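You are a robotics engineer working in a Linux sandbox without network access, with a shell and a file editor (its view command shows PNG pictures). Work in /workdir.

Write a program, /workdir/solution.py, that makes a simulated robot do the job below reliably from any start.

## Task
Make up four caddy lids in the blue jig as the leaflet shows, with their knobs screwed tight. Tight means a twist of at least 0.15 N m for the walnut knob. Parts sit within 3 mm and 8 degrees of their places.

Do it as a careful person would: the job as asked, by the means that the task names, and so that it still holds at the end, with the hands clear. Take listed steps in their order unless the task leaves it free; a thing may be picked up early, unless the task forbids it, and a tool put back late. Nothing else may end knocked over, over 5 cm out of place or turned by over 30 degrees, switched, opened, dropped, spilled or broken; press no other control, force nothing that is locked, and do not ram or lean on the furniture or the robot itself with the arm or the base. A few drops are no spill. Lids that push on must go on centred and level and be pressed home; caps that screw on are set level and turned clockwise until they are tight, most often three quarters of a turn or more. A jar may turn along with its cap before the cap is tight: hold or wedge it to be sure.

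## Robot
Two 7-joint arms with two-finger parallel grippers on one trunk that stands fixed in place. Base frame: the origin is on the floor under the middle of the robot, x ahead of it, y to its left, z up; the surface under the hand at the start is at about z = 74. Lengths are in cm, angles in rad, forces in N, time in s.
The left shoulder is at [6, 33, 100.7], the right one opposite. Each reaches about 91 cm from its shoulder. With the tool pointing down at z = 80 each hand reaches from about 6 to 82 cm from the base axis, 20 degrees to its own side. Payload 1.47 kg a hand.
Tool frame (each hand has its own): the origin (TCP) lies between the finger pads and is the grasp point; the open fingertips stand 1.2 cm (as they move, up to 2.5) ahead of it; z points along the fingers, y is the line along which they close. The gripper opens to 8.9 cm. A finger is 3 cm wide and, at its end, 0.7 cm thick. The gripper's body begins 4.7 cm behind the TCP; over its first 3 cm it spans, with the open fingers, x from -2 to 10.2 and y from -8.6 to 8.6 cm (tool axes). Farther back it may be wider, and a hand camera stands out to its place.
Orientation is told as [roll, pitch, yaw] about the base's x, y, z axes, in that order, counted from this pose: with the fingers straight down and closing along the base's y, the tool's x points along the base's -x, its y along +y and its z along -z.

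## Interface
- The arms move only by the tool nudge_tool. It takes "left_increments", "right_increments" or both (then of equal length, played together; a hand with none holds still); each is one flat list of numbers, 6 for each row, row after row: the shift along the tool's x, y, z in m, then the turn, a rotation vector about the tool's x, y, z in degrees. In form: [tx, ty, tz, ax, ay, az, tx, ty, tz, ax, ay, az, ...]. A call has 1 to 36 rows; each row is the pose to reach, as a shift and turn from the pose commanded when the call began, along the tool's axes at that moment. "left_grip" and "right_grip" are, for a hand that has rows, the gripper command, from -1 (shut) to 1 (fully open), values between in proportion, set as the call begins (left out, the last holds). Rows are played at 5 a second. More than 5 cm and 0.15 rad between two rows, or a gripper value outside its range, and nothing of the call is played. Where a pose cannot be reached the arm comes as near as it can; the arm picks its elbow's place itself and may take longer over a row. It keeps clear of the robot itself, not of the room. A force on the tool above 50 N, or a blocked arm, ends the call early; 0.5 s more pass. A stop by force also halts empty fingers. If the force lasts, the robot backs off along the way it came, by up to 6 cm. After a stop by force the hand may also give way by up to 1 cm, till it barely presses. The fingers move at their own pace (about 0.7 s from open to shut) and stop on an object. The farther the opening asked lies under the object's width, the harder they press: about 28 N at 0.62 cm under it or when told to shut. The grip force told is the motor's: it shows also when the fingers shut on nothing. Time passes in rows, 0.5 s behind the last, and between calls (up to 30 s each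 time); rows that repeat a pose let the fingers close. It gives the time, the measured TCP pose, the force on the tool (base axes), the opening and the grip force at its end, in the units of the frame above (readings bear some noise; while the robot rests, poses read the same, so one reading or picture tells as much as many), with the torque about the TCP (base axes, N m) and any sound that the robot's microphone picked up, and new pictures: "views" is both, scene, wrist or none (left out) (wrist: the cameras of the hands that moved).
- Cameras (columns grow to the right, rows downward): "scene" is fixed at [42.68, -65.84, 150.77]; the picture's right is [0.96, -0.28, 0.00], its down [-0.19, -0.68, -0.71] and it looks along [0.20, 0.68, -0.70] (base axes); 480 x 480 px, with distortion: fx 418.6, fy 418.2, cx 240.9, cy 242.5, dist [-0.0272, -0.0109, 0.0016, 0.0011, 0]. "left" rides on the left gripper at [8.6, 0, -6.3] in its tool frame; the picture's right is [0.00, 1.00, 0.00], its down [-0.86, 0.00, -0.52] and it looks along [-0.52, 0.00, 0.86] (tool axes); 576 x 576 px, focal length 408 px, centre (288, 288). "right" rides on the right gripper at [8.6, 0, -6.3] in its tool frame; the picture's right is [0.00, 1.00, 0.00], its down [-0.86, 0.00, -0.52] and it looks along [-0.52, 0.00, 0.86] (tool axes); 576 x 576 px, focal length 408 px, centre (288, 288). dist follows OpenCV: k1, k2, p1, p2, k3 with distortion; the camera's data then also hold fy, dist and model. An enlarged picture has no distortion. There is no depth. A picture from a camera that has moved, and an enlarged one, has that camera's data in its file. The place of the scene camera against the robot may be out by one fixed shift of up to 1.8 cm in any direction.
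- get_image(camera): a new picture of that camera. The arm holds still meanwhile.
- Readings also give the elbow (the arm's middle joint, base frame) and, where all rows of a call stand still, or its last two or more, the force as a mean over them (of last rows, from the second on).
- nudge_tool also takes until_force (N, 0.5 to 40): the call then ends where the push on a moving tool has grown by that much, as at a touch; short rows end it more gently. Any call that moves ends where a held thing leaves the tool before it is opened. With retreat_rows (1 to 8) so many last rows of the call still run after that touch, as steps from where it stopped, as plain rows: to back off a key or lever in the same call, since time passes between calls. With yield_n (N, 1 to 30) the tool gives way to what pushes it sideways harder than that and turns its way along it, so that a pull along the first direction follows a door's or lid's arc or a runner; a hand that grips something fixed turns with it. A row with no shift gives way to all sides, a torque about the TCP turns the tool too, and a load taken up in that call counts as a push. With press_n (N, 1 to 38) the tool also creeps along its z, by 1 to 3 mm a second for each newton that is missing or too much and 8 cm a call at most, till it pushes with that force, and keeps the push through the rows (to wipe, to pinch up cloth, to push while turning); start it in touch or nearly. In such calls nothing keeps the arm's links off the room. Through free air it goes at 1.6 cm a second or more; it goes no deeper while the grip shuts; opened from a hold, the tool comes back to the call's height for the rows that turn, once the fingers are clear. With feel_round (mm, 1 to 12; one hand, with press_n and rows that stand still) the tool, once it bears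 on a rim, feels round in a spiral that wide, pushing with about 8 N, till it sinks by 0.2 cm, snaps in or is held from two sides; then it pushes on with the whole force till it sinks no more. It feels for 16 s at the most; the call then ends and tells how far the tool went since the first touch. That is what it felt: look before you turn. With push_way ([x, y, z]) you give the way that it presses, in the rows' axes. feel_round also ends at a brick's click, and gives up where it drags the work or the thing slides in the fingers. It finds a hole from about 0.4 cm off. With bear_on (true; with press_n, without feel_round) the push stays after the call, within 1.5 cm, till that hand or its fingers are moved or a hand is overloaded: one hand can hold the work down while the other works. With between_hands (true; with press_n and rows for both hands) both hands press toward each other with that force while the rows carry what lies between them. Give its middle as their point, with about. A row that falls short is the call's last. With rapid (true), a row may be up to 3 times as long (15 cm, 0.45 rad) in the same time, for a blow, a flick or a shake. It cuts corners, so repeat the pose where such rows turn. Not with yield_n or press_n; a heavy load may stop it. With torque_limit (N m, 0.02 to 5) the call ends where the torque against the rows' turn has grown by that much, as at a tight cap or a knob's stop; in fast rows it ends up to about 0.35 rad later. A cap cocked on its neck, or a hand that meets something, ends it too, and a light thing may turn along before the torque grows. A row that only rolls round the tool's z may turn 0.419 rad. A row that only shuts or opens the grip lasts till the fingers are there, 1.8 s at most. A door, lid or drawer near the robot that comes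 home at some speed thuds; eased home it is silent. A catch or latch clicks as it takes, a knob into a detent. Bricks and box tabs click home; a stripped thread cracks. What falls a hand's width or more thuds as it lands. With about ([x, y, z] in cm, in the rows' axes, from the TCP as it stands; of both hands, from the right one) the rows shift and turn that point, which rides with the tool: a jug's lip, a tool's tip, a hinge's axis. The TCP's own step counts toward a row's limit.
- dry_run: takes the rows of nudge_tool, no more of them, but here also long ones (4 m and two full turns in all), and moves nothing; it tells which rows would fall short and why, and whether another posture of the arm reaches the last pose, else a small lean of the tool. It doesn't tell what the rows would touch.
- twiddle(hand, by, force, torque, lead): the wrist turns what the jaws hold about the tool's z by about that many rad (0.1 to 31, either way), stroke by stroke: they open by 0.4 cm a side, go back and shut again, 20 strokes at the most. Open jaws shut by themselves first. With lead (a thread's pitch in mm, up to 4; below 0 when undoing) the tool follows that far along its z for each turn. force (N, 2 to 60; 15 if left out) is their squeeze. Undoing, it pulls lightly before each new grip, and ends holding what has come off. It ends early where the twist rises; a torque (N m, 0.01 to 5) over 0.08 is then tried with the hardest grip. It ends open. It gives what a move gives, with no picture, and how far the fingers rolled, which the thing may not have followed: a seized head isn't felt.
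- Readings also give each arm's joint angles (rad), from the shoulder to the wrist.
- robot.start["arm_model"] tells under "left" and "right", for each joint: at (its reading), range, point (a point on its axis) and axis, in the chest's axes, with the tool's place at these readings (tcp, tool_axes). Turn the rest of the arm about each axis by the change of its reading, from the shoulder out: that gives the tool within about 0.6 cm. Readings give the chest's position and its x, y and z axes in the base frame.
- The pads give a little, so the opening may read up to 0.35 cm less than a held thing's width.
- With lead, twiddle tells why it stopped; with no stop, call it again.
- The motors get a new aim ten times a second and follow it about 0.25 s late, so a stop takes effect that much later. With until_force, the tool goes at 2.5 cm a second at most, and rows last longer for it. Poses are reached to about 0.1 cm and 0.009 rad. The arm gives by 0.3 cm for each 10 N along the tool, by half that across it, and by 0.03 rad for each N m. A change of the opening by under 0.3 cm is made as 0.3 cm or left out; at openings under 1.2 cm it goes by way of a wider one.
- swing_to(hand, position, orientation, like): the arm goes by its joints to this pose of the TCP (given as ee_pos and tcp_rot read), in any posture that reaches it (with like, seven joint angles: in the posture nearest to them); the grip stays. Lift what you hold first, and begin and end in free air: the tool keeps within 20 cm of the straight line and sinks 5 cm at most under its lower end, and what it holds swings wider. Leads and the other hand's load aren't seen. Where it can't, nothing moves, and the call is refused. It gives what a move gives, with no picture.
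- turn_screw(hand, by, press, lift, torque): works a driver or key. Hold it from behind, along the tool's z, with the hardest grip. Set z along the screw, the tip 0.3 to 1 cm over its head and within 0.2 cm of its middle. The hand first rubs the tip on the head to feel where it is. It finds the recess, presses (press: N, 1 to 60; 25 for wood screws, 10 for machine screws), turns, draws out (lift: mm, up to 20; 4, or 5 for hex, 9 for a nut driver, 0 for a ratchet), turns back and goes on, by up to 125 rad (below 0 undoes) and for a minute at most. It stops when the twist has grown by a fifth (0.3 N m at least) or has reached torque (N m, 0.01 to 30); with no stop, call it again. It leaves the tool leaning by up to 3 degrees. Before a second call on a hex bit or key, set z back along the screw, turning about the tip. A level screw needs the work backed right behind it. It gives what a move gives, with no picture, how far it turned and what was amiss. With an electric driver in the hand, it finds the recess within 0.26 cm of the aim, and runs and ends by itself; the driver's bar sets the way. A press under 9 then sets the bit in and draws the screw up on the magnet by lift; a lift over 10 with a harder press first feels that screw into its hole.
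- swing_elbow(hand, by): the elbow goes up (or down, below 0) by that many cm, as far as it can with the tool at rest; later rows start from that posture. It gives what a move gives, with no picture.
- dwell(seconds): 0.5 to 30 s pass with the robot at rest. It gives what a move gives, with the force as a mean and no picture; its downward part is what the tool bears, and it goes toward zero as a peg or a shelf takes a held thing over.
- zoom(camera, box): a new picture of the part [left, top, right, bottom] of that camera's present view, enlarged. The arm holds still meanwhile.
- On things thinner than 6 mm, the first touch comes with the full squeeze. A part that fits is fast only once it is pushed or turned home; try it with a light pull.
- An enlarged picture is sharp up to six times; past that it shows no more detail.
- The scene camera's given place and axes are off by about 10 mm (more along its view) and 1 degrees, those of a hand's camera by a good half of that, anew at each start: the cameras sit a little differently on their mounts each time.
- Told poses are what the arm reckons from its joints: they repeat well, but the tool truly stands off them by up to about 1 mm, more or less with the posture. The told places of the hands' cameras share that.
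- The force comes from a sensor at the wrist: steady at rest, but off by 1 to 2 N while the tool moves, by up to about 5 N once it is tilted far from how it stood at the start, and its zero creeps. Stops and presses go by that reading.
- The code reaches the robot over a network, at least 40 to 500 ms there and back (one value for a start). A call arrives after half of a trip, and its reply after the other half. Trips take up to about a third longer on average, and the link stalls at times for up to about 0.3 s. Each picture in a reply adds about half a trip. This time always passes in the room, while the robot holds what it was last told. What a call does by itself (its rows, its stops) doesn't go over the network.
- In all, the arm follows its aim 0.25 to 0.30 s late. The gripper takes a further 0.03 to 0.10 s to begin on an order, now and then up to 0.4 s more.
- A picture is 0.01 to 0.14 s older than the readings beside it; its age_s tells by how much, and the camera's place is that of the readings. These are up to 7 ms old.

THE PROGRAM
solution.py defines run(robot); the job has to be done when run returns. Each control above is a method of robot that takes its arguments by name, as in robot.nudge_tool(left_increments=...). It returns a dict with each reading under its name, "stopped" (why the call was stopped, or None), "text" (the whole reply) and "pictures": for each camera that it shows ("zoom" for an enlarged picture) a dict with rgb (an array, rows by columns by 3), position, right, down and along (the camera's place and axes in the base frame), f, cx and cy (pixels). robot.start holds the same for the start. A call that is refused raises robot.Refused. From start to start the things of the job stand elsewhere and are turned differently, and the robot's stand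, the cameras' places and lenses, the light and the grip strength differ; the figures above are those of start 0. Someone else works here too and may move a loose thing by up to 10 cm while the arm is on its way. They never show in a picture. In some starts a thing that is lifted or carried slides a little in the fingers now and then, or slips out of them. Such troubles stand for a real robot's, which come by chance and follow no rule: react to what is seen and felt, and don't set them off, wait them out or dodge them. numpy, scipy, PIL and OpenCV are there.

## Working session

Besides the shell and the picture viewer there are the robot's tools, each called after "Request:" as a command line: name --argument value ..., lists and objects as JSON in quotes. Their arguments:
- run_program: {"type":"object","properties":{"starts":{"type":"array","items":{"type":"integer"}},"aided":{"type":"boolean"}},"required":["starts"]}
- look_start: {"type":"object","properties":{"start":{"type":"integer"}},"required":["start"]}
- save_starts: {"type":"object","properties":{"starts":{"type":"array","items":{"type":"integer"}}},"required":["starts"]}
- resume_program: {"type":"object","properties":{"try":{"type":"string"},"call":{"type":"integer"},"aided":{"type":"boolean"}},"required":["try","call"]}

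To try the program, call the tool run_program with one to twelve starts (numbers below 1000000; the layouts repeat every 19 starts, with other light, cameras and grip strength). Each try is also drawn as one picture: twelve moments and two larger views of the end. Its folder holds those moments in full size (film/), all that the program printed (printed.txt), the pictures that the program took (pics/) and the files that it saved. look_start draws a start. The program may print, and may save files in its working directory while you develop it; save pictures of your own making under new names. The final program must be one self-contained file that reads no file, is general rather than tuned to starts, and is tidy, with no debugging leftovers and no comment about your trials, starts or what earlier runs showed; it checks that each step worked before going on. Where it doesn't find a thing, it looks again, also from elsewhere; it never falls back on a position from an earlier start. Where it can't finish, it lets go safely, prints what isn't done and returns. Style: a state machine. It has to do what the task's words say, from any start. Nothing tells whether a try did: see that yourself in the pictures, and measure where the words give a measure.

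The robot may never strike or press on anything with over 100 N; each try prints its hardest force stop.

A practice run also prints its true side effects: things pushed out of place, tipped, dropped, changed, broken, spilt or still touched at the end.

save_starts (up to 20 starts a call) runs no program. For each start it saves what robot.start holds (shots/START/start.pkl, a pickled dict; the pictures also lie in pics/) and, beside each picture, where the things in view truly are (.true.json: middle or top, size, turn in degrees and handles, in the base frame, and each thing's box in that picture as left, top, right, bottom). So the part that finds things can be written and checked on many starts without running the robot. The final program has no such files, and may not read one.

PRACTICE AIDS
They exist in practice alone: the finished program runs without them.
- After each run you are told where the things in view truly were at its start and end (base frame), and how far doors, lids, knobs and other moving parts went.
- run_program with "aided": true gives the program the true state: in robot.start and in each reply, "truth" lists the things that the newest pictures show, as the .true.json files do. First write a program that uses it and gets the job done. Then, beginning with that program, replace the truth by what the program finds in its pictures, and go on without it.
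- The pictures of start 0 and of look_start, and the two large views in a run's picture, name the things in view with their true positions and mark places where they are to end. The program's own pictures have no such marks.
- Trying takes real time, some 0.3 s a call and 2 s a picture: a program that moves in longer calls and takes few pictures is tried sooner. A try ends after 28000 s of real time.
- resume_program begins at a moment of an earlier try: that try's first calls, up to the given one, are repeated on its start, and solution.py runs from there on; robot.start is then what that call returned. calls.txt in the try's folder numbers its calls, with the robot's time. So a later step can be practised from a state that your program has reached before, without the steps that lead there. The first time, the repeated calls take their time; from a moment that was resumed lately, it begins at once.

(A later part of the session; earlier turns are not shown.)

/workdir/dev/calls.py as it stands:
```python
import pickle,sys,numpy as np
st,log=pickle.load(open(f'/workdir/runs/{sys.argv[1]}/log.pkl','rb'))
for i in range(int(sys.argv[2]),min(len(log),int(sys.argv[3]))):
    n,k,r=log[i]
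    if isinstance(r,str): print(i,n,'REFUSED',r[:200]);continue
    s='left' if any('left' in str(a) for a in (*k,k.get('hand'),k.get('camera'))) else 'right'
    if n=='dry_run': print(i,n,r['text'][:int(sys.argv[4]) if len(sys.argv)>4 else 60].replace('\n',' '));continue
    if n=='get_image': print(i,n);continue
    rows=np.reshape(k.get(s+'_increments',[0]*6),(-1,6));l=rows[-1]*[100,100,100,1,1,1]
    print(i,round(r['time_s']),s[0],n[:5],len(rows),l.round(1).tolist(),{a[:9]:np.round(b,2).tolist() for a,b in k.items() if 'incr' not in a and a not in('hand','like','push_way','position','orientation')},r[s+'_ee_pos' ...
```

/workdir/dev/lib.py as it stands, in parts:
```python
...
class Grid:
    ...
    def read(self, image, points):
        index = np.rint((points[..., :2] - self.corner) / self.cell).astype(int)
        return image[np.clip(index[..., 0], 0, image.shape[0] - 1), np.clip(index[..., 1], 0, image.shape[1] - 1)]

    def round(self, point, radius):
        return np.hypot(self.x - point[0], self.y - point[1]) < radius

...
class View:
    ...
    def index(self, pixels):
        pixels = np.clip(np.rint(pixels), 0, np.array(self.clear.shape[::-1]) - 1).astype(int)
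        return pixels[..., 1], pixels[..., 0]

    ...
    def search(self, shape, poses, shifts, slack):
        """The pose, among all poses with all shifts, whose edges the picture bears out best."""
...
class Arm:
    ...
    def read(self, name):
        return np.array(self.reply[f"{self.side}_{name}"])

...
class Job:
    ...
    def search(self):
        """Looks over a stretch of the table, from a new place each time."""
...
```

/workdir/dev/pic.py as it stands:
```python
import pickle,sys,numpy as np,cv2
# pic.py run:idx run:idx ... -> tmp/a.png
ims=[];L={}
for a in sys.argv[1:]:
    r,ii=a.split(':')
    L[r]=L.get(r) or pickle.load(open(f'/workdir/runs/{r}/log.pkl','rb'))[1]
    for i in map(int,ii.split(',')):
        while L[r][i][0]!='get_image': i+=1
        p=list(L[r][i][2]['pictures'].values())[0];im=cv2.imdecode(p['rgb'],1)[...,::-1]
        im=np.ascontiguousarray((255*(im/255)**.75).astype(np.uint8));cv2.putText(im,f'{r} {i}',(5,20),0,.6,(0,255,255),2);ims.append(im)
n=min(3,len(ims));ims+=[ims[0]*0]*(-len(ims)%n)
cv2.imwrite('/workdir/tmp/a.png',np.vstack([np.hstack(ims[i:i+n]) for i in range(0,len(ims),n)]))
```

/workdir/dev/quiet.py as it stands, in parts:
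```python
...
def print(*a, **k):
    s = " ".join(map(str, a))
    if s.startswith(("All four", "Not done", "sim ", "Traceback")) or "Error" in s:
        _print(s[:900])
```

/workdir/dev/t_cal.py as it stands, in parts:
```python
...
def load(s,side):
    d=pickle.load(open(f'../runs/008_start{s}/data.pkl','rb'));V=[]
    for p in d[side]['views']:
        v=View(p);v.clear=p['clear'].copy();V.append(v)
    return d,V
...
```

```bash
cd /workdir && python dev/calls.py 018_start1011 434 477 60 | cut -c1-215; python dev/pic.py 018_start1011:433,439,478,481,484,487
```

```text
434 801 r nudge 6 [-0.3, -0.1, 2.8, 0.1, 0.0, 0.0] {'until_for': 8} [53.37, 1.14, 82.1] -15 F [-0.7, -0.7, 0.0] M -0.01 w 2.55 28.5 
435 803 r nudge 9 [-0.0, 0.0, 1.3, 0.0, -0.0, 0.0] {'until_for': 3} [53.43, 1.17, 81.52] -15 F [-0.1, -0.5, 0.3] M 0.0 w 2.55 27.8 stopped in row 6 (right hand): the force on the tool changed
436 804 r nudge 1 [0.0, 0.0, 0.1, 0.0, 0.0, 0.0] {} [53.43, 1.18, 81.51] -15 F [-0.8, -0.9, 1.9] M -0.02 w 2.55 28.0 
437 809 r nudge 13 [0.1, 0.1, 0.1, -0.0, -0.2, -79.3] {'torque_li': 0.1} [53.26, 1.32, 81.37] 64 F [-3.4, -0.5, -0.1] M 0.01 w 2.55 28.4 
438 811 r nudge 4 [0.0, -0.0, -0.5, 0.0, 0.0, 0.0] {} [53.43, 1.33, 82.02] 64 F [-0.4, -0.9, 3.0] M 0.0 w 2.55 27.7 
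439 get_image
440 813 r nudge 4 [0.0, 0.0, 0.6, -0.1, 0.0, 0.0] {} [53.43, 1.35, 81.99] 64 F [-4.2, -1.2, 12.7] M -0.03 w 2.55 27.5 
441 816 r nudge 2 [0.0, 0.0, 0.0, 0.0, 0.0, 0.0] {'right_gri': -0.15} [53.52, 1.26, 82.11] 64 F [-0.9, -0.7, 0.3] M -0.02 w 3.81 0.0 
442 818 r nudge 1 [0.1, 0.1, 0.6, -0.3, 0.2, 0.0] {} [53.36, 1.23, 81.04] 64 F [-0.4, 0.2, 4.1] M 0.03 w 3.85 0.6 
443 819 r nudge 2 [0.0, 0.0, 0.0, 0.0, 0.0, 0.0] {'right_gri': -0.15} [53.37, 1.21, 81.02] 64 F [-0.2, -0.5, 3.8] M 0.0 w 3.85 0.7 
444 822 r nudge 14 [0.0, 0.0, -0.0, 0.0, 0.1, 56.3] {} [53.27, 1.34, 80.99] 8 F [-0.7, 0.5, 4.2] M -0.02 w 3.87 1.2 
445 824 r nudge 2 [0.0, 0.0, 0.0, 0.0, 0.0, 0.0] {'right_gri': -1.0} [53.28, 1.3, 81.07] 8 F [-0.6, -0.1, 5.7] M -0.01 w 2.55 28.4 
446 829 r nudge 14 [0.0, -0.0, 0.1, 0.0, -0.0, -56.3] {'torque_li': 0.1} [53.49, 1.14, 81.06] 65 F [-0.1, -1.1, 8.5] M 0.04 w 2.55 28.4 
447 831 r nudge 2 [0.0, 0.0, 0.0, 0.0, 0.0, 0.0] {'right_gri': -0.15} [53.48, 1.13, 81.06] 65 F [-0.7, -0.4, 0.2] M -0.01 w 3.81 0.0 
448 835 r nudge 14 [0.0, 0.0, 0.0, -0.1, 0.0, 56.3] {} [53.25, 1.4, 80.98] 8 F [-0.4, 1.4, 3.7] M -0.03 w 3.85 0.7 
449 836 r nudge 2 [0.0, 0.0, 0.0, 0.0, 0.0, 0.0] {'right_gri': -1.0} [53.25, 1.35, 81.07] 8 F [-0.9, 0.3, 5.3] M -0.02 w 2.53 28.2 
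450 842 r nudge 14 [0.0, -0.0, 0.1, 0.1, 0.0, -56.3] {'torque_li': 0.1} [53.36, 1.06, 81.07] 65 F [-0.9, -1.3, 7.8] M 0.05 w 2.53 27.8 
451 844 r nudge 2 [0.0, 0.0, 0.0, 0.0, 0.0, 0.0] {'right_gri': -0.15} [53.34, 1.07, 81.08] 65 F [-0.7, -0.6, 0.0] M 0.0 w 3.81 0.0 
452 848 r nudge 14 [-0.0, 0.1, -0.0, -0.1, 0.0, 56.3] {} [53.25, 1.28, 80.99] 8 F [-0.8, -0.1, 5.8] M -0.01 w 3.81 0.8 
453 850 r nudge 2 [0.0, 0.0, 0.0, 0.0, 0.0, 0.0] {'right_gri': -1.0} [53.28, 1.28, 81.07] 8 F [-0.5, 0.0, 6.2] M -0.01 w 2.53 27.7 
454 852 r nudge 14 [-0.0, -0.1, 0.1, 0.1, 0.0, -56.3] {'torque_li': 0.1} [53.16, 1.39, 81.07] -66 F [-0.7, -0.7, 0.7] M 0.0 w 2.53 27.9 stopped in row 4 (right hand): the torque grew by the amount
455 853 r nudge 1 [0.0, 0.0, 0.0, -0.0, 0.0, 6.9] {} [53.26, 1.36, 81.09] -73 F [-0.6, -0.7, 0.2] M -0.01 w 2.53 28.3 
456 854 r nudge 1 [0.0, 0.0, 0.0, -0.0, 0.0, 6.9] {} [53.24, 1.4, 81.09] -80 F [-0.8, -0.3, 0.1] M 0.0 w 2.53 27.6 
457 855 r nudge 1 [0.0, 0.0, 0.0, -0.0, 0.0, 6.9] {} [53.28, 1.46, 81.08] -87 F [-0.8, -0.7, -0.4] M -0.01 w 2.53 27.5 
458 856 r nudge 1 [0.0, 0.0, 0.0, -0.0, 0.0, 6.9] {} [53.27, 1.5, 81.08] -94 F [-0.7, -0.5, -0.2] M 0.0 w 2.53 28.1 
459 857 r nudge 1 [0.0, 0.0, 0.0, -0.0, 0.0, 6.9] {} [53.35, 1.45, 81.08] -101 F [-0.5, -0.5, -0.2] M 0.0 w 2.53 27.4 
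460 858 r nudge 1 [0.0, 0.0, 0.0, -0.0, 0.0, 6.9] {} [53.38, 1.42, 81.09] -108 F [-0.6, -0.5, 0.2] M 0.0 w 2.53 28.2 
461 859 r nudge 1 [0.0, 0.0, 0.0, -0.0, 0.0, 6.9] {} [53.37, 1.42, 81.09] -115 F [-0.8, -0.5, -0.3] M -0.01 w 2.53 27.9 
462 860 r nudge 1 [0.0, 0.0, 0.0, -0.0, 0.0, 6.9] {} [53.41, 1.49, 81.07] -122 F [-0.9, -0.7, -0.2] M -0.01 w 2.53 28.0 
463 861 r nudge 1 [0.0, 0.0, 0.0, -0.0, 0.0, 6.9] {} [53.53, 1.47, 81.06] -128 F [-0.6, -0.5, -0.3] M -0.01 w 2.53 27.5 
464 862 r nudge 1 [0.0, 0.0, 0.0, -0.0, 0.0, 6.9] {} [53.44, 1.5, 81.11] -135 F [-0.8, -0.4, -0.8] M -0.01 w 2.53 27.5 
465 863 r nudge 1 [0.0, 0.0, 0.0, -0.0, 0.0, 6.9] {} [53.52, 1.42, 81.1] -142 F [-1.1, -0.6, 1.4] M -0.02 w 2.53 28.1 
466 864 r nudge 1 [0.0, 0.0, 0.0, -0.0, 0.0, 6.9] {} [53.54, 1.38, 81.1] -149 F [-0.5, -0.4, 0.4] M 0.0 w 2.53 28.4 
467 865 r nudge 1 [0.0, 0.0, 0.0, -0.0, 0.0, 6.9] {} [53.54, 1.38, 81.1] -156 F [-0.6, -0.7, -0.4] M 0.0 w 2.53 27.8 
468 866 r nudge 1 [0.0, 0.0, 0.0, -0.0, 0.0, 6.9] {} [53.64, 1.42, 81.08] -163 F [-0.7, -0.2, -0.1] M 0.0 w 2.53 28.1 
469 867 r nudge 1 [0.0, 0.0, 0.0, -0.0, 0.0, 6.9] {} [53.63, 1.25, 81.07] -170 F [-0.6, -0.7, -0.1] M -0.01 w 2.53 27.3 
470 868 r nudge 1 [0.0, 0.0, 0.0, -0.0, 0.0, 6.9] {} [53.6, 1.35, 81.06] -176 F [-0.8, -0.8, 0.2] M 0.0 w 2.53 28.1 
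471 869 r nudge 1 [0.0, 0.0, 0.0, -0.0, 0.0, 6.9] {} [53.66, 1.27, 81.09] 176 F [-0.9, -0.7, 1.7] M -0.01 w 2.53 28.2 
472 871 r nudge 2 [0.0, 0.0, 0.0, 0.0, 0.0, 0.0] {'right_gri': -0.15} [53.61, 1.27, 81.06] 177 F [-0.9, -0.6, 0.0] M -0.01 w 3.81 0.1 
473 874 r nudge 9 [-0.5, 0.2, -0.0, -0.9, 0.5, 170.9] {} [53.05, 1.1, 81.04] 6 F [-0.5, -0.7, 0.0] M -0.01 w 3.81 0.1 
474 875 r nudge 2 [0.0, 0.0, 0.0, 0.0, 0.0, 0.0] {'right_gri': -1.0} [53.06, 1.09, 81.05] 6 F [-0.7, -0.7, 0.0] M 0.0 w 0.0 22.5 
475 876 r nudge 2 [0.0, 0.0, 0.0, 0.0, 0.0, 0.0] {'right_gri': -0.73} [53.07, 1.09, 81.07] 6 F [-0.6, -0.6, 0.5] M -0.01 w 1.21 0.0 
476 879 r nudge 6 [0.0, -0.0, -8.0, 0.0, 0.0, 0.0] {} [53.11, 1.1, 89.11] 6 F [-0.8, -0.5, -0.2] M -0.01 w 1.21 0.1 
```

View /workdir/tmp/a.png

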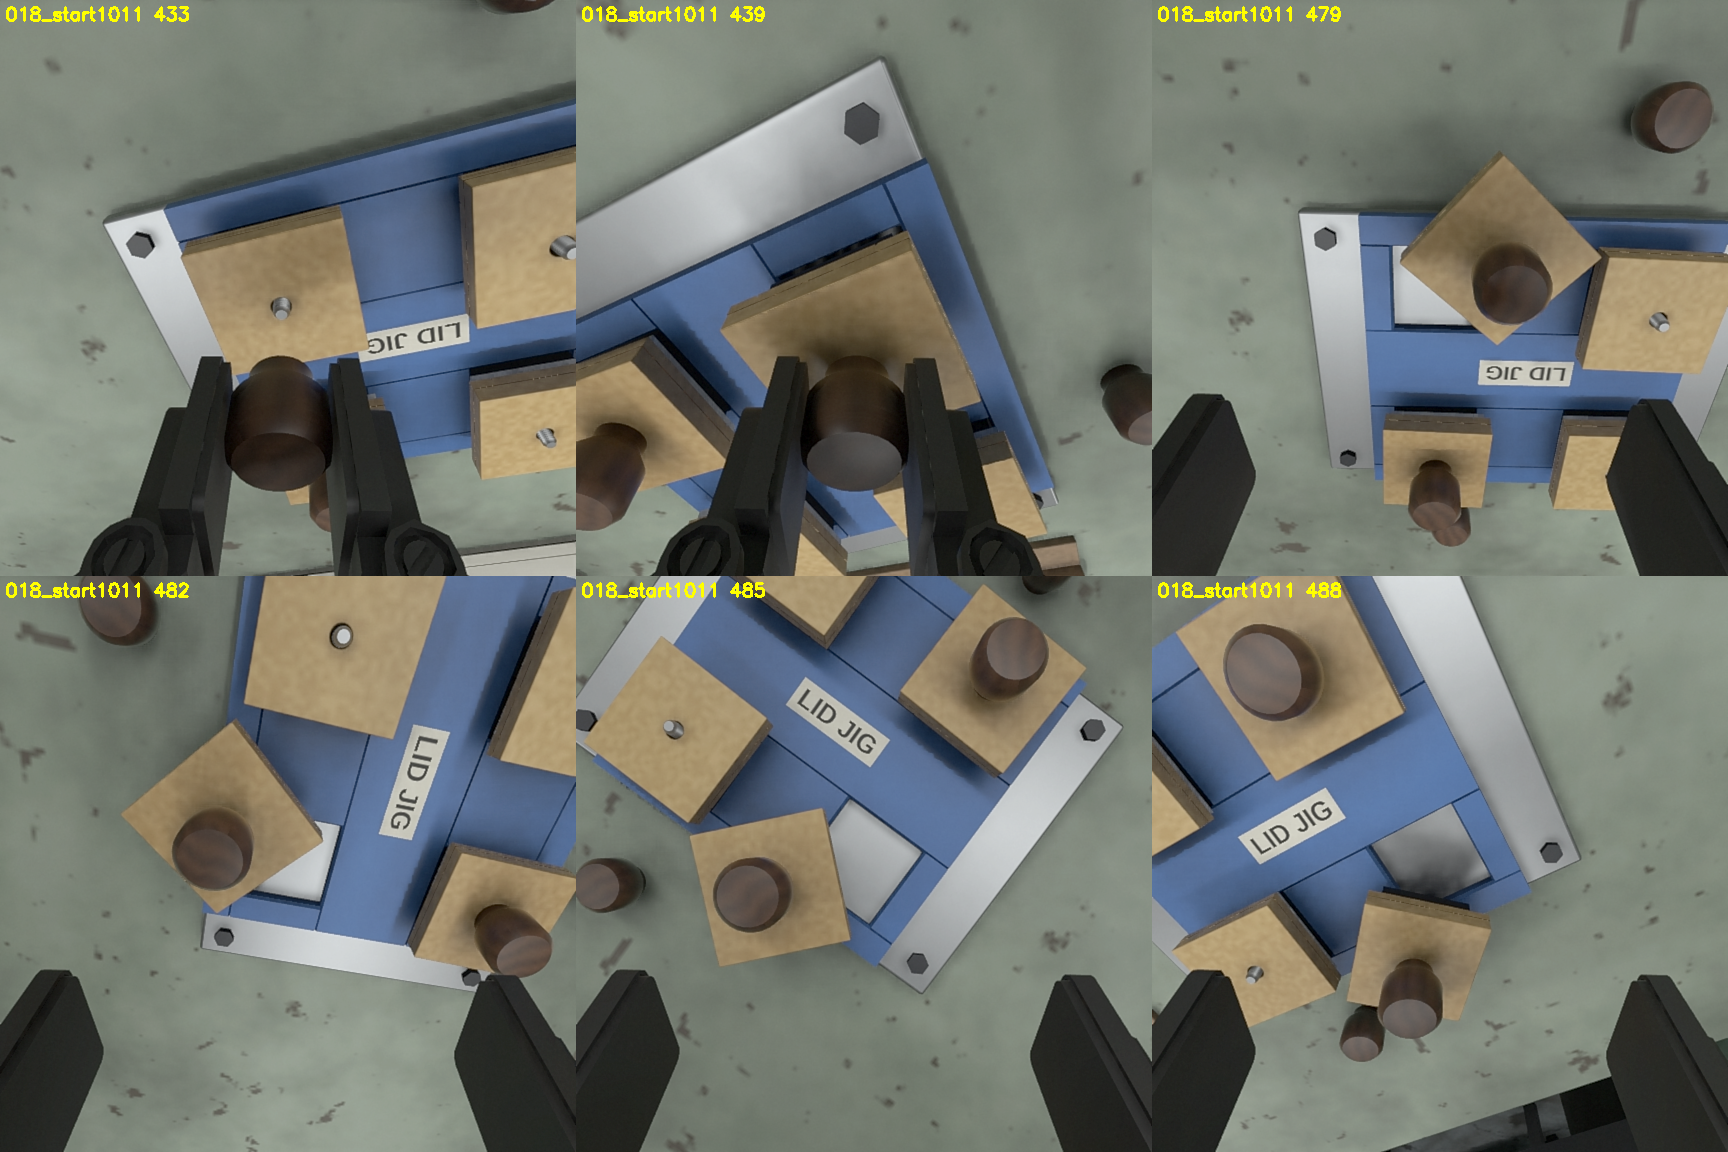

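```bash
cd /workdir && awk '/knob/ && !f{f=1} f' runs/018_start1006/trace.txt | head -62 | grep -v " approach \| carry  $\|recover" | cut -c1-150; python dev/calls.py 018_start1001 209 214 60 | cut -c1-250; python - <<'E'
import pickle
st,log=pickle.load(open('runs/018_start1001/log.pkl','rb'))
for i in (211,212): print(log[i][2]['text'][:600].replace('\n',' | ')[:420], log[i][2]['stopped'])
E
```

```text
   452 #267-267 choose knob [ 72.21 -21.6   74.01] right cost 0.0 pitch 0 swing 70>91 pocket 2 cpu 7
   468 #270-273 take w 2.56 f 23.7 held [0. 0. 3.] 
           find_held knob [-0.44  0.    0.19] [-0.01 -0.26 -0.  ] 0.81
           find_seated top [ 0.08 -0.12 -0.03] [ 0.05 -0.14  0.16] 0.93
   473 #276-277 align w 2.56 seat [ 0.08 -0.12 -0.03] 
   478 #277-279 insert h 0.32 off [0.04 0.07] F [ 0.  -0.4  0.2] 
           find_rise -0.06
   489 #279-285 start_thread  
   489 #285-285 retry  
           find_held knob [-0.07  0.04  0.05] [-0.02  0.17 -0.  ] 0.86
           find_seated top [ 0.18 -0.1  -0.01] [-0.01 -0.03 -0.94] 0.27
   493 #288-289 align w 2.56 seat [0. 0. 0.] 
   497 #289-291 insert h 0.84 off [ 0.02 -0.01] F [ 0.  -0.4  0.2] 
   497 #291-291 retry  
           find_held knob [-0.01  0.02  0.04] [ 0.  0. -0.] 0.86
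           find_seated top [ 0.22 -0.12 -0.02] [ 0.    0.01 -1.55] 0.23
   499 #294-295 align w 2.56 seat [0. 0. 0.] 
   503 #295-297 insert h 0.89 off [-0.01 -0.01] F [-0.3 -0.3  0.5] 
   !! retry the knob does not go in
   503 #297-297 retry  
   !! carry the right hand was stopped in row 6 (right hand): the force on the tool passed its limit at 50 N (the readings are from after the stop); t
           find_held knob [-0.16 -0.14 -0.14] [-0.16 11.42  0.02] 0.54
   518 #302-308 put_down  
           find_astray at [ 65.7 -26.8  75.5] -> [ 65.83 -26.88  74.04] tilt 2 merit 1.08
   530 #308-320 inspect [3, 3, 3, 3] [0, 0, 0, 4] leads [] 
   530 #320-320 choose knob [ 65.79 -26.75  73.99] right cost 0.0 pitch 0 swing 81>97 pocket 3 cpu 6
   552 #323-326 take w 2.56 f 24.3 held [0.   0.   2.97] 
           find_held knob [-0.12  0.03  0.03] [ 0.08 -0.07 -0.  ] 0.76
           find_seated top [ 0.17 -0.19  0.  ] [ 0.08 -0.04 -1.3 ] 0.35
   556 #329-330 align w 2.56 seat [0. 0. 0.] 
   558 #330-331 insert h 1.96 off [0.04 0.09] F [-0.2 -0.5 -0.2] 
   558 #331-331 retry  
           find_held knob [0.06 0.   0.03] [ 0.05  0.   -0.  ] 0.79
           find_seated top [ 0.23 -0.18 -0.  ] [-0.03 -0.02 -2.75] 0.34
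   559 #333-334 align w 2.56 seat [0. 0. 0.] 
   563 #334-336 insert h 1.05 off [0.02 0.06] F [-0.2 -0.4  0.8] 
   563 #336-336 retry  
           find_held knob [ 0.03 -0.06  0.01] [ 0.04 -0.18 -0.  ] 0.79
           find_seated top [ 0.06 -0.1  -0.  ] [ 0.02 -0.02 -0.49] 0.29
   565 #339-340 align w 2.56 seat [0. 0. 0.] 
   569 #340-342 insert h 0.78 off [-0.07 -0.02] F [-0.6  0.1  0.5] 
   !! retry the knob does not go in
   569 #342-342 retry  
           find_held knob [ 0.07  0.03 -0.  ] [ 0.03  0.24 -0.  ] 0.77
   582 #345-351 put_down  
           find_astray at [ 58.8 -27.4  75.5] -> [ 58.85 -27.43  74.03] tilt 2 merit 1.09
   595 #351-363 inspect [3, 3, 3, 3] [0, 0, 0, 4] leads [] 
   595 #363-363 choose knob [ 37.05 -14.12  73.98] right cost 0.0 pitch 0 swing 46>46 pocket 2 cpu 7
209 get_image
210 363 r nudge 8 [0.1, 0.0, 3.6, -0.1, 0.3, -0.4] {'until_for': 8} [58.31, -8.89, 81.55] 180 F [0.0, 0.5, -0.4] M 0.01 w 5.61 28.0 
211 366 r nudge 20 [-0.0, -0.0, 2.9, -0.0, 0.1, -0.1] {'until_for': 6} [58.31, -8.83, 80.34] -180 F [-0.1, 0.9, -0.7] M 0.0 w 5.61 27.8 stopped in row 12 (right hand): the force on the tool change
212 382 r nudge 3 [0.0, 0.0, 0.0, 0.0, 0.0, 0.0] {'press_n': 8, 'feel_roun': 4} [58.3, -8.33, 79.07] -180 F [0.6, 0.3, 0.0] M 0.01 w 4.52 0.0 stopped in row 3 (right hand): the force on the tool passed 
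213 384 r nudge 2 [0.0, 0.0, 0.0, 0.0, 0.0, 0.0] {'right_gri': 0.29} [58.22, -8.15, 78.9] -180 F [0.0, 0.7, -0.2] M 0.0 w 5.75 0.2 
time_s: 366.2 | left_ee_pos: [36.11, 49.99, 99.71] | left_tcp_rot: [-0.004, 0.002, 1.215] | left_force: [-0.2, -0.2, 0.1] | left_moment: [0.04, -0.03, 0.01] | left_width: 6.26 | left_grip_force: 0.1 | left_joint angles: [0.215, -0.555, -0.609, 2.368, -0.319, 1.258, -2.145] | left_elbow: [-4.9, 38.5, 127.91] | right_ee_pos: [58.31, -8.83, 80.34] | right_tcp_rot: [0.005, 0.004, -3.136] | right_force: [-0.1, 0.9, -0.7]  stopped in row 12 (right hand): the force on the tool changed by as much as was asked; the commanded pose now lies on the row's line, as far along as the tool got
time_s: 382.4 | left_ee_pos: [36.11, 49.98, 99.72] | left_tcp_rot: [-0.004, 0.002, 1.215] | left_force: [-0.3, -0.5, 0.4] | left_mean force: [-0.18, -0.27, 0.03] | left_moment: [0.08, -0.03, 0.01] | left_width: 6.26 | left_grip_force: 0.0 | left_joint angles: [0.215, -0.555, -0.609, 2.368, -0.319, 1.258, -2.145] | left_elbow: [-4.9, 38.5, 127.91] | right_ee_pos: [58.3, -8.33, 79.07] | right_tcp_rot: [0.016, 0.004, -3 stopped in row 3 (right hand): the force on the tool passed its limit at 54 N (the readings are from after the stop); the commanded pose is now the measured one
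```

```bash
cd /workdir && cat runs/01[1238]*/trace.txt | grep find_rise | awk '{printf "%.1f\n",$2}' | sort -n | uniq -c | tr '\n' ';'; echo; grep -H find_rise runs/01[1238]*/trace.txt | awk '$3<0.35 || $3>0.62' | cut -c1-80
```

```text
      1 -0.2;      3 -0.1;      1 0.1;      2 0.2;     13 0.3;     26 0.4;     41 0.5;     21 0.6;      2 0.7;
runs/011_start0/trace.txt:           find_rise 0.29
runs/011_start0/trace.txt:           find_rise 0.25
runs/011_start0/trace.txt:           find_rise 0.1
runs/012_start1/trace.txt:           find_rise 0.29
runs/012_start3/trace.txt:           find_rise -0.22
runs/012_start6/trace.txt:           find_rise 0.29
runs/013_start13/trace.txt:           find_rise 0.3
runs/013_start14/trace.txt:           find_rise 0.24
runs/013_start18/trace.txt:           find_rise -0.1
runs/013_start4/trace.txt:           find_rise 0.34
runs/018_start1002/trace.txt:           find_rise 0.34
runs/018_start1003/trace.txt:           find_rise 0.3
runs/018_start1005/trace.txt:           find_rise 0.63
runs/018_start1006/trace.txt:           find_rise -0.06
runs/018_start1006/trace.txt:           find_rise -0.11
runs/018_start1007/trace.txt:           find_rise 0.26
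runs/018_start1007/trace.txt:           find_rise 0.69
runs/018_start1011/trace.txt:           find_rise 0.31
runs/018_start1011/trace.txt:           find_rise 0.66
runs/018_start1015/trace.txt:           find_rise 0.33
```

```bash
cd /workdir && python dev/calls.py 018_start1006 277 303 60 | grep -v "get_image\|dry_run" | cut -c1-200; python dev/pic.py 018_start1006:276,282,288,294,302,329
```

```text
277 476 r nudge 7 [-0.6, 0.0, 2.9, -0.0, 0.4, 0.2] {'until_for': 8} [53.47, -4.71, 81.93] -60 F [-0.2, -0.3, -0.2] M 0.01 w 2.56 24.3 
278 478 r nudge 9 [-0.0, 0.0, 1.3, 0.0, 0.0, 0.0] {'until_for': 3} [53.53, -4.65, 81.52] -60 F [0.0, -0.4, 0.2] M 0.01 w 2.56 23.8 stopped in row 6 (right hand): the force on the tool changed
279 479 r nudge 1 [-0.0, -0.0, 0.1, 0.0, 0.0, 0.0] {} [53.54, -4.64, 81.52] -60 F [-0.4, -0.5, 2.2] M 0.01 w 2.56 24.2 
280 482 r nudge 11 [0.7, 0.3, 0.1, 0.4, 0.6, -119.4] {'torque_li': 0.1} [53.43, -3.98, 81.53] 59 F [0.6, -0.2, 2.2] M 0.01 w 2.56 23.7 
281 484 r nudge 5 [0.0, 0.0, -0.7, 0.0, 0.0, 0.0] {} [53.46, -4.04, 82.05] 59 F [-0.2, -0.4, -0.2] M 0.01 w 2.56 23.7 
283 486 r nudge 5 [-0.0, 0.0, 0.7, 0.1, 0.0, 0.0] {} [53.49, -3.95, 81.51] 59 F [0.8, -0.2, 2.1] M 0.01 w 2.56 24.0 
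284 489 r nudge 14 [0.1, -0.4, -0.0, -0.1, -0.4, 56.3] {} [53.66, -4.25, 81.37] 3 F [-0.6, -0.6, -0.4] M -0.16 w 2.56 23.9 
285 490 r nudge 1 [0.0, 0.0, -1.0, 0.0, 0.0, 0.0] {} [53.63, -4.26, 82.33] 3 F [0.1, -0.2, -0.7] M 0.01 w 2.56 23.9 
287 493 r nudge 9 [0.5, 0.1, -2.5, 0.3, -0.3, 62.9] {} [53.2, -4.22, 84.91] -60 F [-0.4, -0.5, -0.8] M 0.01 w 2.56 24.4 
289 496 r nudge 7 [-0.5, -0.0, 3.0, -0.1, 0.1, 0.2] {'until_for': 8} [53.45, -4.68, 82.02] -60 F [0.1, -0.1, 0.2] M 0.01 w 2.56 23.7 
290 497 r nudge 9 [0.0, -0.0, 1.3, -0.0, 0.0, 0.0] {'until_for': 3} [53.45, -4.68, 82.02] -60 F [0.0, -0.4, 0.2] M 0.01 w 2.56 23.9 stopped in row 3 (right hand): the force on the tool changed
291 498 r nudge 1 [0.0, -0.0, -0.3, 0.0, 0.0, 0.0] {} [53.44, -4.59, 82.34] -60 F [0.0, -0.2, -0.8] M 0.01 w 2.56 24.1 
293 499 r nudge 1 [0.5, 0.0, -2.6, -0.1, -0.1, -0.1] {} [53.14, -4.21, 84.89] -60 F [0.0, 0.1, -0.7] M 0.0 w 2.56 23.8 
295 502 r nudge 7 [-0.5, -0.0, 3.0, -0.1, 0.1, 0.1] {'until_for': 8} [53.43, -4.7, 82.04] -60 F [0.0, 0.2, 0.2] M 0.02 w 2.56 23.6 
296 503 r nudge 9 [-0.0, -0.0, 1.3, 0.0, -0.0, -0.0] {'until_for': 3} [53.41, -4.71, 82.03] -60 F [-0.3, -0.3, 0.5] M 0.0 w 2.56 23.9 stopped in row 3 (right hand): the force on the tool changed
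297 504 r nudge 1 [0.0, 0.0, -0.3, 0.0, 0.0, 0.0] {} [53.36, -4.71, 82.29] -60 F [-0.1, -0.1, -0.7] M 0.0 w 2.56 23.6 
299 506 r nudge 8 [-22.9, -6.6, -0.6, 0.1, -0.4, 0.0] {} [56.18, -15.53, 83.09] -61 F [-0.1, 0.0, 0.0] M 0.0 w 2.59 24.2 stopped in row 6 (right hand): the force on the tool passed 
301 508 r nudge 6 [-15.7, 2.7, 0.3, 0.3, -0.4, 0.0] {} [66.24, -27.68, 82.67] -61 F [0.0, 0.5, 0.0] M -0.01 w 2.59 23.9 
```

View /workdir/tmp/a.png

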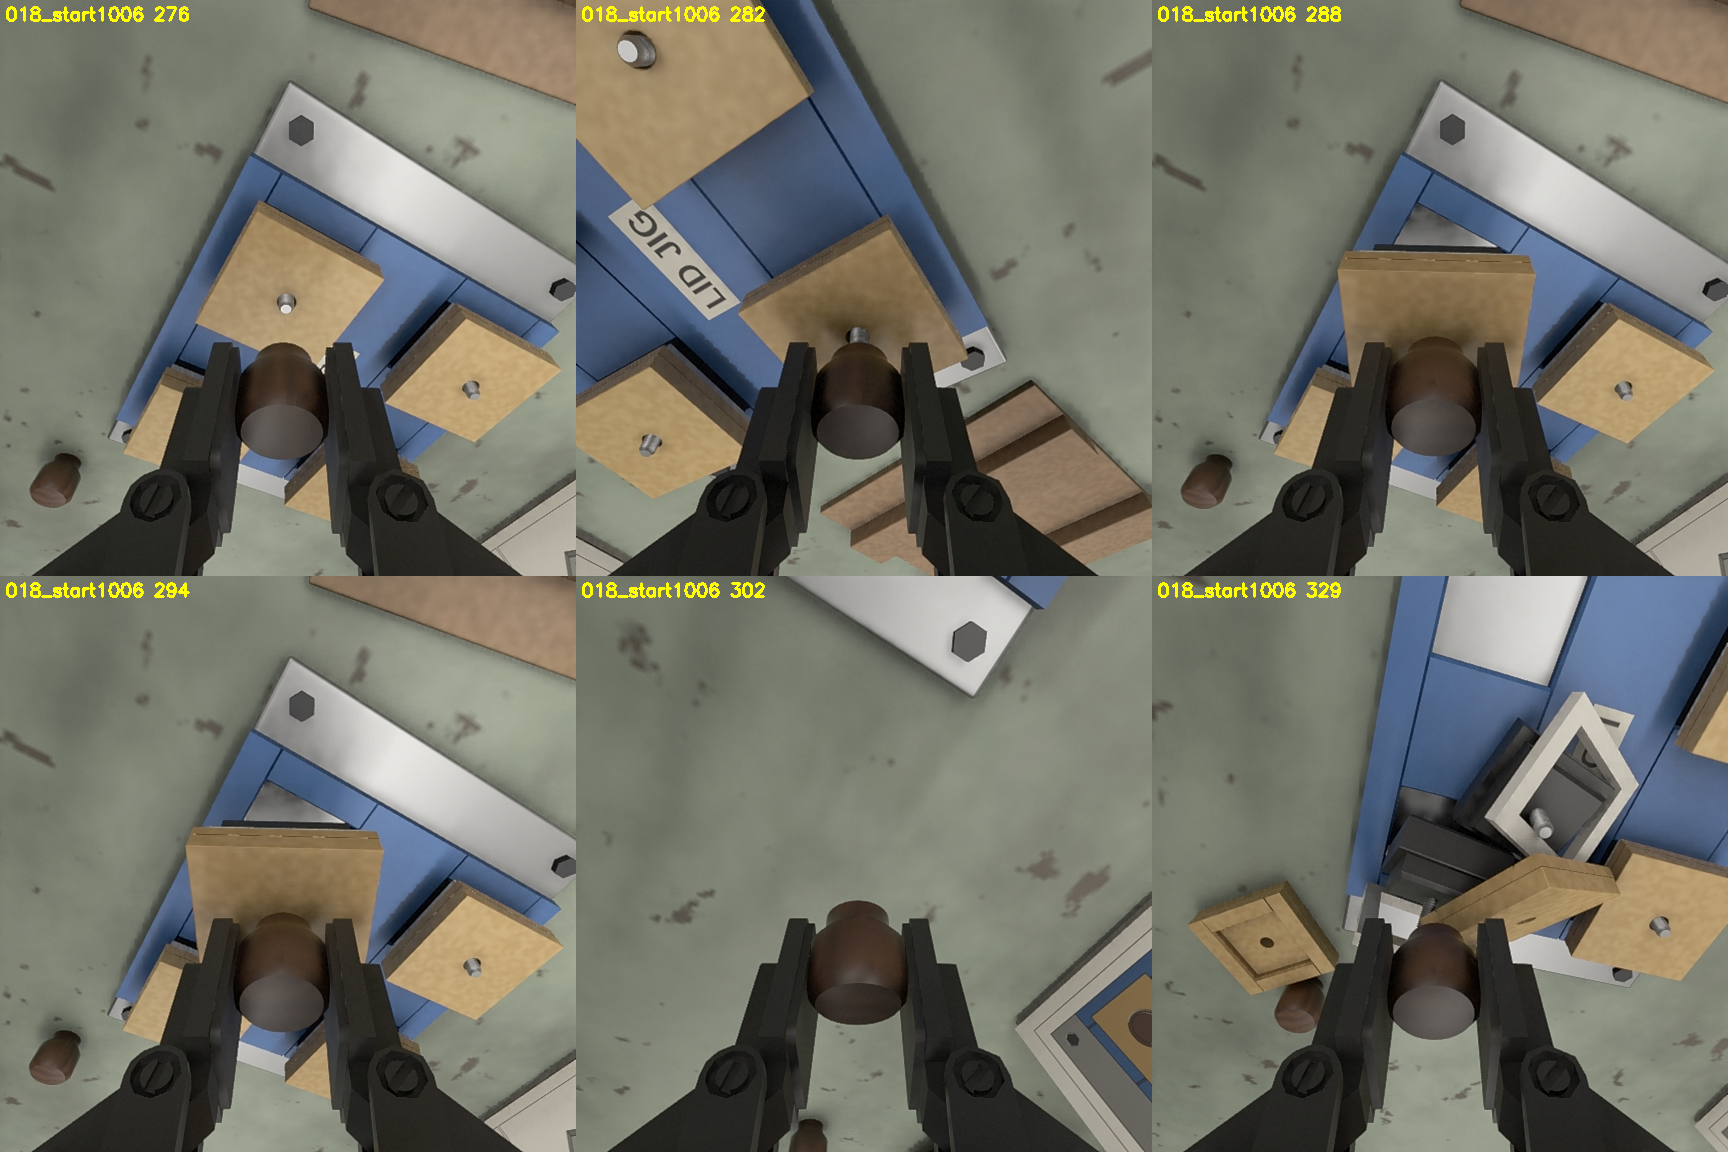

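```bash
cd /workdir && cat > tmp/q.py <<'E'
import pickle,glob,numpy as np,re,collections
S=collections.defaultdict(list);H=collections.defaultdict(list)
for run in sorted(glob.glob('runs/01[1238]*')):
    L=open(run+'/trace.txt').read().split('\n')
    st,log=pickle.load(open(run+'/log.pkl','rb'))
    for i,l in enumerate(L):
        m=re.search(r'#(\d+)-(\d+) align',l)
        if m:
            f=[x for x in L[i-3:i] if 'find_' in x];held=next((x for x in f if 'find_held' in x),None)
            if not held: continue
            kind=held.split()[1];hv=np.array(held.split('[')[1].split(']')[0].split(),float)
            sup=next((float(x.split()[-1]) for x in f[f.index(held):] if 'find_seated' in x),None)
            if sup is not None and '1006' not in run: S[kind].append(sup)
            m2=next((re.search(r'#(\d+)-(\d+) insert h (\S+)',x) for x in L[i+1:i+3] if 'insert h' in x),None)
            if not m2: continue
            a,b=int(m2[1]),int(m2[2]);fr=[j for j in range(a,b) if 'feel_round' in log[j][1]]
            rise=next((float(x.split()[-1]) for x in L[i+2:i+3] if 'find_rise' in x),None)
            if '1006' not in run: H[kind].append(float(m2[3]))
            if fr: print(run[5:],kind,a,hv,'h',m2[3],[ (round(log[j][2]['time_s']-log[j-1][2]['time_s']),log[j][2]['text'].split('\n')[-1][:70]) for j in fr][:1])
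            if kind=='knob' and (np.abs(hv).max()>0.25 or (rise is not None and rise<0.2)) and ('1006' not in run or a<280): print('   K',run[5:],a,hv,held.split('[')[2][:20],'h',m2[3],'rise',rise)
for k in S: print(k,'under support',np.sort(S[k])[:8],len(S[k]))
for k in H: print(k,'h',np.percentile(H[k],[0,5,50,95,100]))
E
python tmp/q.py | cut -c1-200; python dev/pic.py 018_start1001:209,215,218
```

```text
011_start0 seal 122 [ 0.17 -0.02 -0.03] h -0.05 [(3, 'stopped in row 3 (left hand): it sank and bears again, or is held from')]
   K 011_start0 439 [-0.06 -0.1  -0.06] -0.06 -3.12 -0.  ] 0 h 0.12 rise 0.1
011_start5 core 62 [-0.1   0.04 -0.03] h -0.07 [(18, 'chest axes: [[1.0, 0.0, 0.0002], [0.0, 1.0, 0.0], [-0.0002, 0.0, 1.0]]')]
011_start5 seal 160 [ 0.55 -0.03 -0.52] h -0.40 [(14, 'stopped in row 3 (left hand): it sank and bears again, or is held from')]
012_start1 core 62 [ 0.14  0.05 -0.04] h 0.04 [(18, 'chest axes: [[1.0, 0.0, -0.0001], [0.0, 1.0, -0.0002], [0.0001, 0.0002')]
012_start1 core 78 [ 0.08 -0.05  0.07] h 0.10 [(18, 'chest axes: [[1.0, 0.0, 0.0001], [0.0, 1.0, -0.0001], [-0.0001, 0.0001')]
012_start1 core 94 [ 0.1  -0.07  0.04] h 0.00 [(8, 'stopped in row 3 (left hand): it sank and bears again, or is held from')]
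012_start1 seal 140 [ 0.11 -0.02 -0.33] h -0.06 [(18, 'chest axes: [[1.0, 0.0, 0.0003], [0.0, 1.0, 0.0001], [-0.0003, -0.0001')]
   K 012_start1 369 [-0.27 -0.02  0.12]  0.1  -0.56  0.  ] 0 h 0.23 rise 0.59
012_start2 core 62 [0.05 0.02 0.08] h -0.00 [(7, 'stopped in row 3 (left hand): it sank and bears again, or is held from')]
   K 012_start2 252 [-0.27 -0.03  0.07]  0.08 -0.39 -0.  ] 0 h 0.27 rise 0.55
012_start23 core 95 [ 0.11 -0.05 -0.08] h -0.05 [(18, 'chest axes: [[1.0, 0.0, 0.0005], [0.0, 1.0, -0.0001], [-0.0005, 0.0001')]
012_start23 core 114 [ 0.07 -0.06 -0.09] h 0.02 [(10, 'stopped in row 3 (left hand): it sank and bears again, or is held from')]
012_start23 seal 145 [ 0.02 -0.04  0.11] h -0.05 [(3, 'stopped in row 3 (left hand): it sank and bears again, or is held from')]
012_start23 top 208 [0.06 0.04 0.07] h -0.12 [(3, 'stopped in row 3 (right hand): it sank and bears again, or is held fro')]
012_start23 top 260 [0.1  0.05 0.02] h -0.09 [(7, 'stopped in row 3 (right hand): it sank and bears again, or is held fro')]
012_start3 core 80 [-0.12 -0.01 -0.1 ] h -0.07 [(12, 'stopped in row 3 (left hand): it sank and bears again, or is held from')]
012_start3 core 96 [-0.01  0.02  0.07] h -0.11 [(18, 'chest axes: [[1.0, 0.0, 0.0002], [0.0, 1.0, 0.0], [-0.0002, 0.0, 1.0]]')]
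012_start3 seal 131 [ 0.15  0.07 -0.18] h -0.09 [(4, 'stopped in row 3 (left hand): it sank and bears again, or is held from')]
012_start3 seal 147 [-0.04  0.08  0.14] h -0.18 [(9, 'stopped in row 3 (left hand): it sank and bears again, or is held from')]
   K 012_start3 282 [-0.22  0.09  0.18]  0.02 -0.81  0.  ] 0 h 0.29 rise -0.22
012_start6 core 80 [0.02 0.05 0.05] h -0.08 [(17, 'chest axes: [[1.0, 0.0, 0.0005], [0.0, 1.0, -0.0002], [-0.0005, 0.0002')]
012_start7 seal 189 [0.09 0.03 0.  ] h -0.26 [(18, 'chest axes: [[1.0, 0.0, 0.0002], [0.0, 1.0, 0.0], [-0.0002, 0.0, 1.0]]')]
012_start8 seal 122 [ 0.1  -0.03  0.04] h -0.26 [(18, 'chest axes: [[1.0, 0.0, 0.0], [0.0, 1.0, 0.0], [0.0, 0.0, 1.0]]')]
012_start8 top 229 [-0.03  0.05 -0.06] h 0.34 [(17, 'chest axes: [[1.0, 0.0, 0.0], [0.0, 1.0, 0.0001], [0.0, -0.0001, 1.0]]')]
012_start8 top 237 [-0.   -0.    0.04] h 0.36 [(17, 'chest axes: [[1.0, 0.0, 0.0002], [0.0, 1.0, -0.0001], [-0.0002, 0.0001')]
012_start8 top 245 [-0.03 -0.04  0.03] h 0.35 [(17, 'chest axes: [[1.0, 0.0, 0.0001], [0.0, 1.0, -0.0001], [-0.0001, 0.0001')]
012_start9 core 92 [ 0.1  -0.1  -0.01] h -0.05 [(8, 'stopped in row 3 (left hand): it sank and bears again, or is held from')]
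012_start9 seal 170 [ 0.03 -0.02 -0.01] h -0.15 [(3, 'stopped in row 3 (right hand): it sank and bears again, or is held fro')]
012_start9 top 216 [0.07 0.05 0.07] h -0.09 [(18, 'chest axes: [[1.0, 0.0, 0.0002], [0.0, 1.0, -0.0001], [-0.0002, 0.0001')]
013_start10 core 62 [-0.01  0.    0.04] h -0.00 [(18, 'chest axes: [[1.0, 0.0, 0.0002], [0.0, 1.0, 0.0], [-0.0002, 0.0, 1.0]]')]
013_start10 seal 352 [-0.03  0.11  0.04] h -0.12 [(3, 'stopped in row 3 (left hand): it sank and bears again, or is held from')]
013_start11 top 571 [ 0.05 -0.07  0.05] h -0.52 [(17, 'chest axes: [[1.0, 0.0, -0.0001], [0.0, 1.0, -0.0002], [0.0001, 0.0002')]
   K 013_start11 1112 [-0.23 -0.06  0.26]  0.07 -0.12  0.  ] 0 h 0.62 rise None
013_start13 core 129 [-0.    0.04 -0.09] h -0.03 [(18, 'chest axes: [[1.0, 0.0, 0.0001], [0.0, 1.0, 0.0], [-0.0001, 0.0, 1.0]]')]
013_start13 seal 325 [ 0.05 -0.03 -0.04] h -0.01 [(3, 'stopped in row 3 (left hand): it sank and bears again, or is held from')]
013_start14 seal 354 [ 0.   -0.06  0.03] h -0.11 [(7, 'stopped in row 3 (left hand): it sank and bears again, or is held from')]
013_start17 core 210 [-0.02  0.04  0.  ] h -0.01 [(18, 'chest axes: [[1.0, 0.0, -0.0001], [0.0, 1.0, 0.0001], [0.0001, -0.0001')]
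013_start17 core 228 [-0.03 -0.01  0.08] h 0.04 [(18, 'chest axes: [[1.0, 0.0, 0.0004], [0.0, 1.0, -0.0001], [-0.0004, 0.0001')]
013_start18 top 473 [0.22 0.02 0.08] h -0.01 [(6, 'stopped in row 3 (right hand): it sank and bears again, or is held fro')]
   K 013_start18 818 [-0.14  0.1   0.03]  0.11 -0.31 -0.  ] 0 h 0.17 rise -0.1
   K 013_start18 830 [ 0.15 -0.08  0.26]  0.23  2.64 -0.  ] 0 h 0.17 rise 0.53
018_start1000 core 139 [ 0.01 -0.08 -0.01] h -0.06 [(10, 'stopped in row 3 (right hand): it sank and bears again, or is held fro')]
018_start1000 top 276 [ 0.03  0.09 -0.02] h 0.00 [(18, 'chest axes: [[1.0, 0.0, 0.0001], [0.0, 1.0, -0.0003], [-0.0001, 0.0003')]
018_start1000 top 292 [ 0.04 -0.03 -0.03] h -0.28 [(18, 'chest axes: [[1.0, 0.0, 0.0002], [0.0, 1.0, 0.0001], [-0.0002, -0.0001')]
018_start1001 core 92 [0.04 0.03 0.02] h -0.06 [(18, 'chest axes: [[1.0, 0.0, 0.0004], [0.0, 1.0, -0.0001], [-0.0004, 0.0001')]
018_start1001 seal 158 [ 0.16 -0.03 -0.  ] h -0.03 [(3, 'stopped in row 3 (left hand): it sank and bears again, or is held from')]
018_start1001 seal 174 [ 0.02 -0.11  0.02] h -0.07 [(3, 'stopped in row 3 (left hand): it sank and bears again, or is held from')]
018_start1001 top 210 [0.05 0.02 0.08] h -0.10 [(16, 'stopped in row 3 (right hand): the force on the tool passed its limit ')]
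   K 018_start1001 308 [-0.29  0.01 -0.01] -0.02 -0.25 -0.  ] 0 h 0.20 rise 0.36
018_start1002 core 62 [ 0.13  0.04 -0.02] h -0.09 [(18, 'chest axes: [[1.0, 0.0, 0.0002], [0.0, 1.0, 0.0], [-0.0002, 0.0, 1.0]]')]
018_start1002 top 225 [ 0.16 -0.02  0.08] h -0.02 [(5, 'stopped in row 3 (right hand): it sank and bears again, or is held fro')]
018_start1003 seal 141 [ 0.04  0.   -0.03] h 0.01 [(3, 'stopped in row 3 (left hand): it sank and bears again, or is held from')]
018_start1004 core 65 [0.19 0.03 0.05] h -0.02 [(8, 'stopped in row 3 (left hand): it sank and bears again, or is held from')]
018_start1004 core 81 [0.08 0.07 0.11] h -0.09 [(18, 'chest axes: [[1.0, 0.0, 0.0005], [0.0, 1.0, -0.0001], [-0.0005, 0.0001')]
018_start1004 core 112 [ 0.15  0.01 -0.1 ] h -0.14 [(18, 'chest axes: [[1.0, 0.0, 0.0004], [0.0, 1.0, -0.0001], [-0.0004, 0.0001')]
018_start1004 seal 128 [ 0.19 -0.01 -0.14] h -0.37 [(18, 'chest axes: [[1.0, 0.0, 0.0002], [0.0, 1.0, -0.0002], [-0.0002, 0.0002')]
018_start1005 core 65 [ 0.   -0.02 -0.02] h 0.01 [(18, 'chest axes: [[1.0, 0.0, 0.0001], [0.0, 1.0, -0.0002], [-0.0001, 0.0002')]
018_start1005 core 119 [ 0.03 -0.02 -0.04] h -0.05 [(18, 'chest axes: [[1.0, 0.0, 0.0006], [0.0, 1.0, -0.0001], [-0.0006, 0.0001')]
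018_start1005 seal 182 [ 0.03  0.07 -0.  ] h -0.10 [(18, 'chest axes: [[1.0, 0.0, 0.0002], [0.0, 1.0, 0.0002], [-0.0002, -0.0002')]
   K 018_start1005 305 [-0.15  0.03  0.31]  0.01 -0.53 -0.  ] 0 h 0.19 rise 0.45
018_start1006 core 92 [0.07 0.1  0.06] h -0.01 [(7, 'stopped in row 3 (left hand): it sank and bears again, or is held from')]
   K 018_start1006 277 [-0.44  0.    0.19] -0.01 -0.26 -0.  ] 0 h 0.32 rise -0.06
018_start1007 seal 152 [-0.    0.03  0.03] h 0.02 [(3, 'stopped in row 3 (left hand): it sank and bears again, or is held from')]
018_start1007 top 218 [-0.13  0.    0.2 ] h 0.23 [(12, 'stopped in row 3 (right hand): it sank and bears again, or is held fro')]
   K 018_start1007 308 [-0.27 -0.03  0.03] -0.08 -0.09 -0.  ] 0 h 0.25 rise 0.56
018_start1015 core 107 [ 0.05 -0.    0.01] h -0.01 [(18, 'chest axes: [[1.0, 0.0, 0.0005], [0.0, 1.0, -0.0002], [-0.0005, 0.0002')]
018_start1015 seal 123 [ 0.09 -0.02  0.01] h -0.09 [(3, 'stopped in row 3 (left hand): it sank and bears again, or is held from')]
018_start1015 seal 154 [ 0.07 -0.1   0.02] h -0.07 [(3, 'stopped in row 3 (left hand): it sank and bears again, or is held from')]
018_start1015 seal 170 [ 0.11 -0.04 -0.01] h -0.23 [(18, 'chest axes: [[1.0, 0.0, -0.0001], [0.0, 1.0, 0.0], [0.0001, 0.0, 1.0]]')]
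018_start1015 top 221 [0.25 0.12 0.13] h -0.04 [(5, 'stopped in row 3 (right hand): it sank and bears again, or is held fro')]
018_start1015 top 237 [-0.    0.05  0.01] h -0.14 [(18, 'chest axes: [[1.0, 0.0, 0.0002], [0.0, 1.0, 0.0], [-0.0002, 0.0, 1.0]]')]
018_start1017 core 79 [-0.04  0.02  0.07] h -0.02 [(17, 'chest axes: [[1.0, 0.0, 0.0003], [0.0, 1.0, 0.0], [-0.0003, 0.0, 1.0]]')]
   K 018_start1017 270 [-0.38 -0.02 -0.14]  0.1 -0.1 -0. ] 0.83 h 0.13 rise 0.52
018_start1018 seal 144 [-0.01 -0.06  0.02] h -0.01 [(18, 'chest axes: [[1.0, 0.0, -0.0002], [0.0, 1.0, 0.0], [0.0002, 0.0, 1.0]]')]
seal under support [0.65 0.67 0.67 0.67 0.71 0.71 0.71 0.72] 118
top under support [0.61 0.63 0.65 0.7  0.74 0.76 0.76 0.87] 114
knob under support [0.24 0.25 0.29 0.33 0.35 0.39 0.4  0.43] 122
core h [-0.14   -0.08    0.      0.1025  1.58  ]
seal h [-0.4    -0.1545  0.01    0.08    0.14  ]
top h [-0.52   -0.14   -0.07    0.0435  0.36  ]
knob h [0.01  0.051 0.19  0.59  0.72 ]
```

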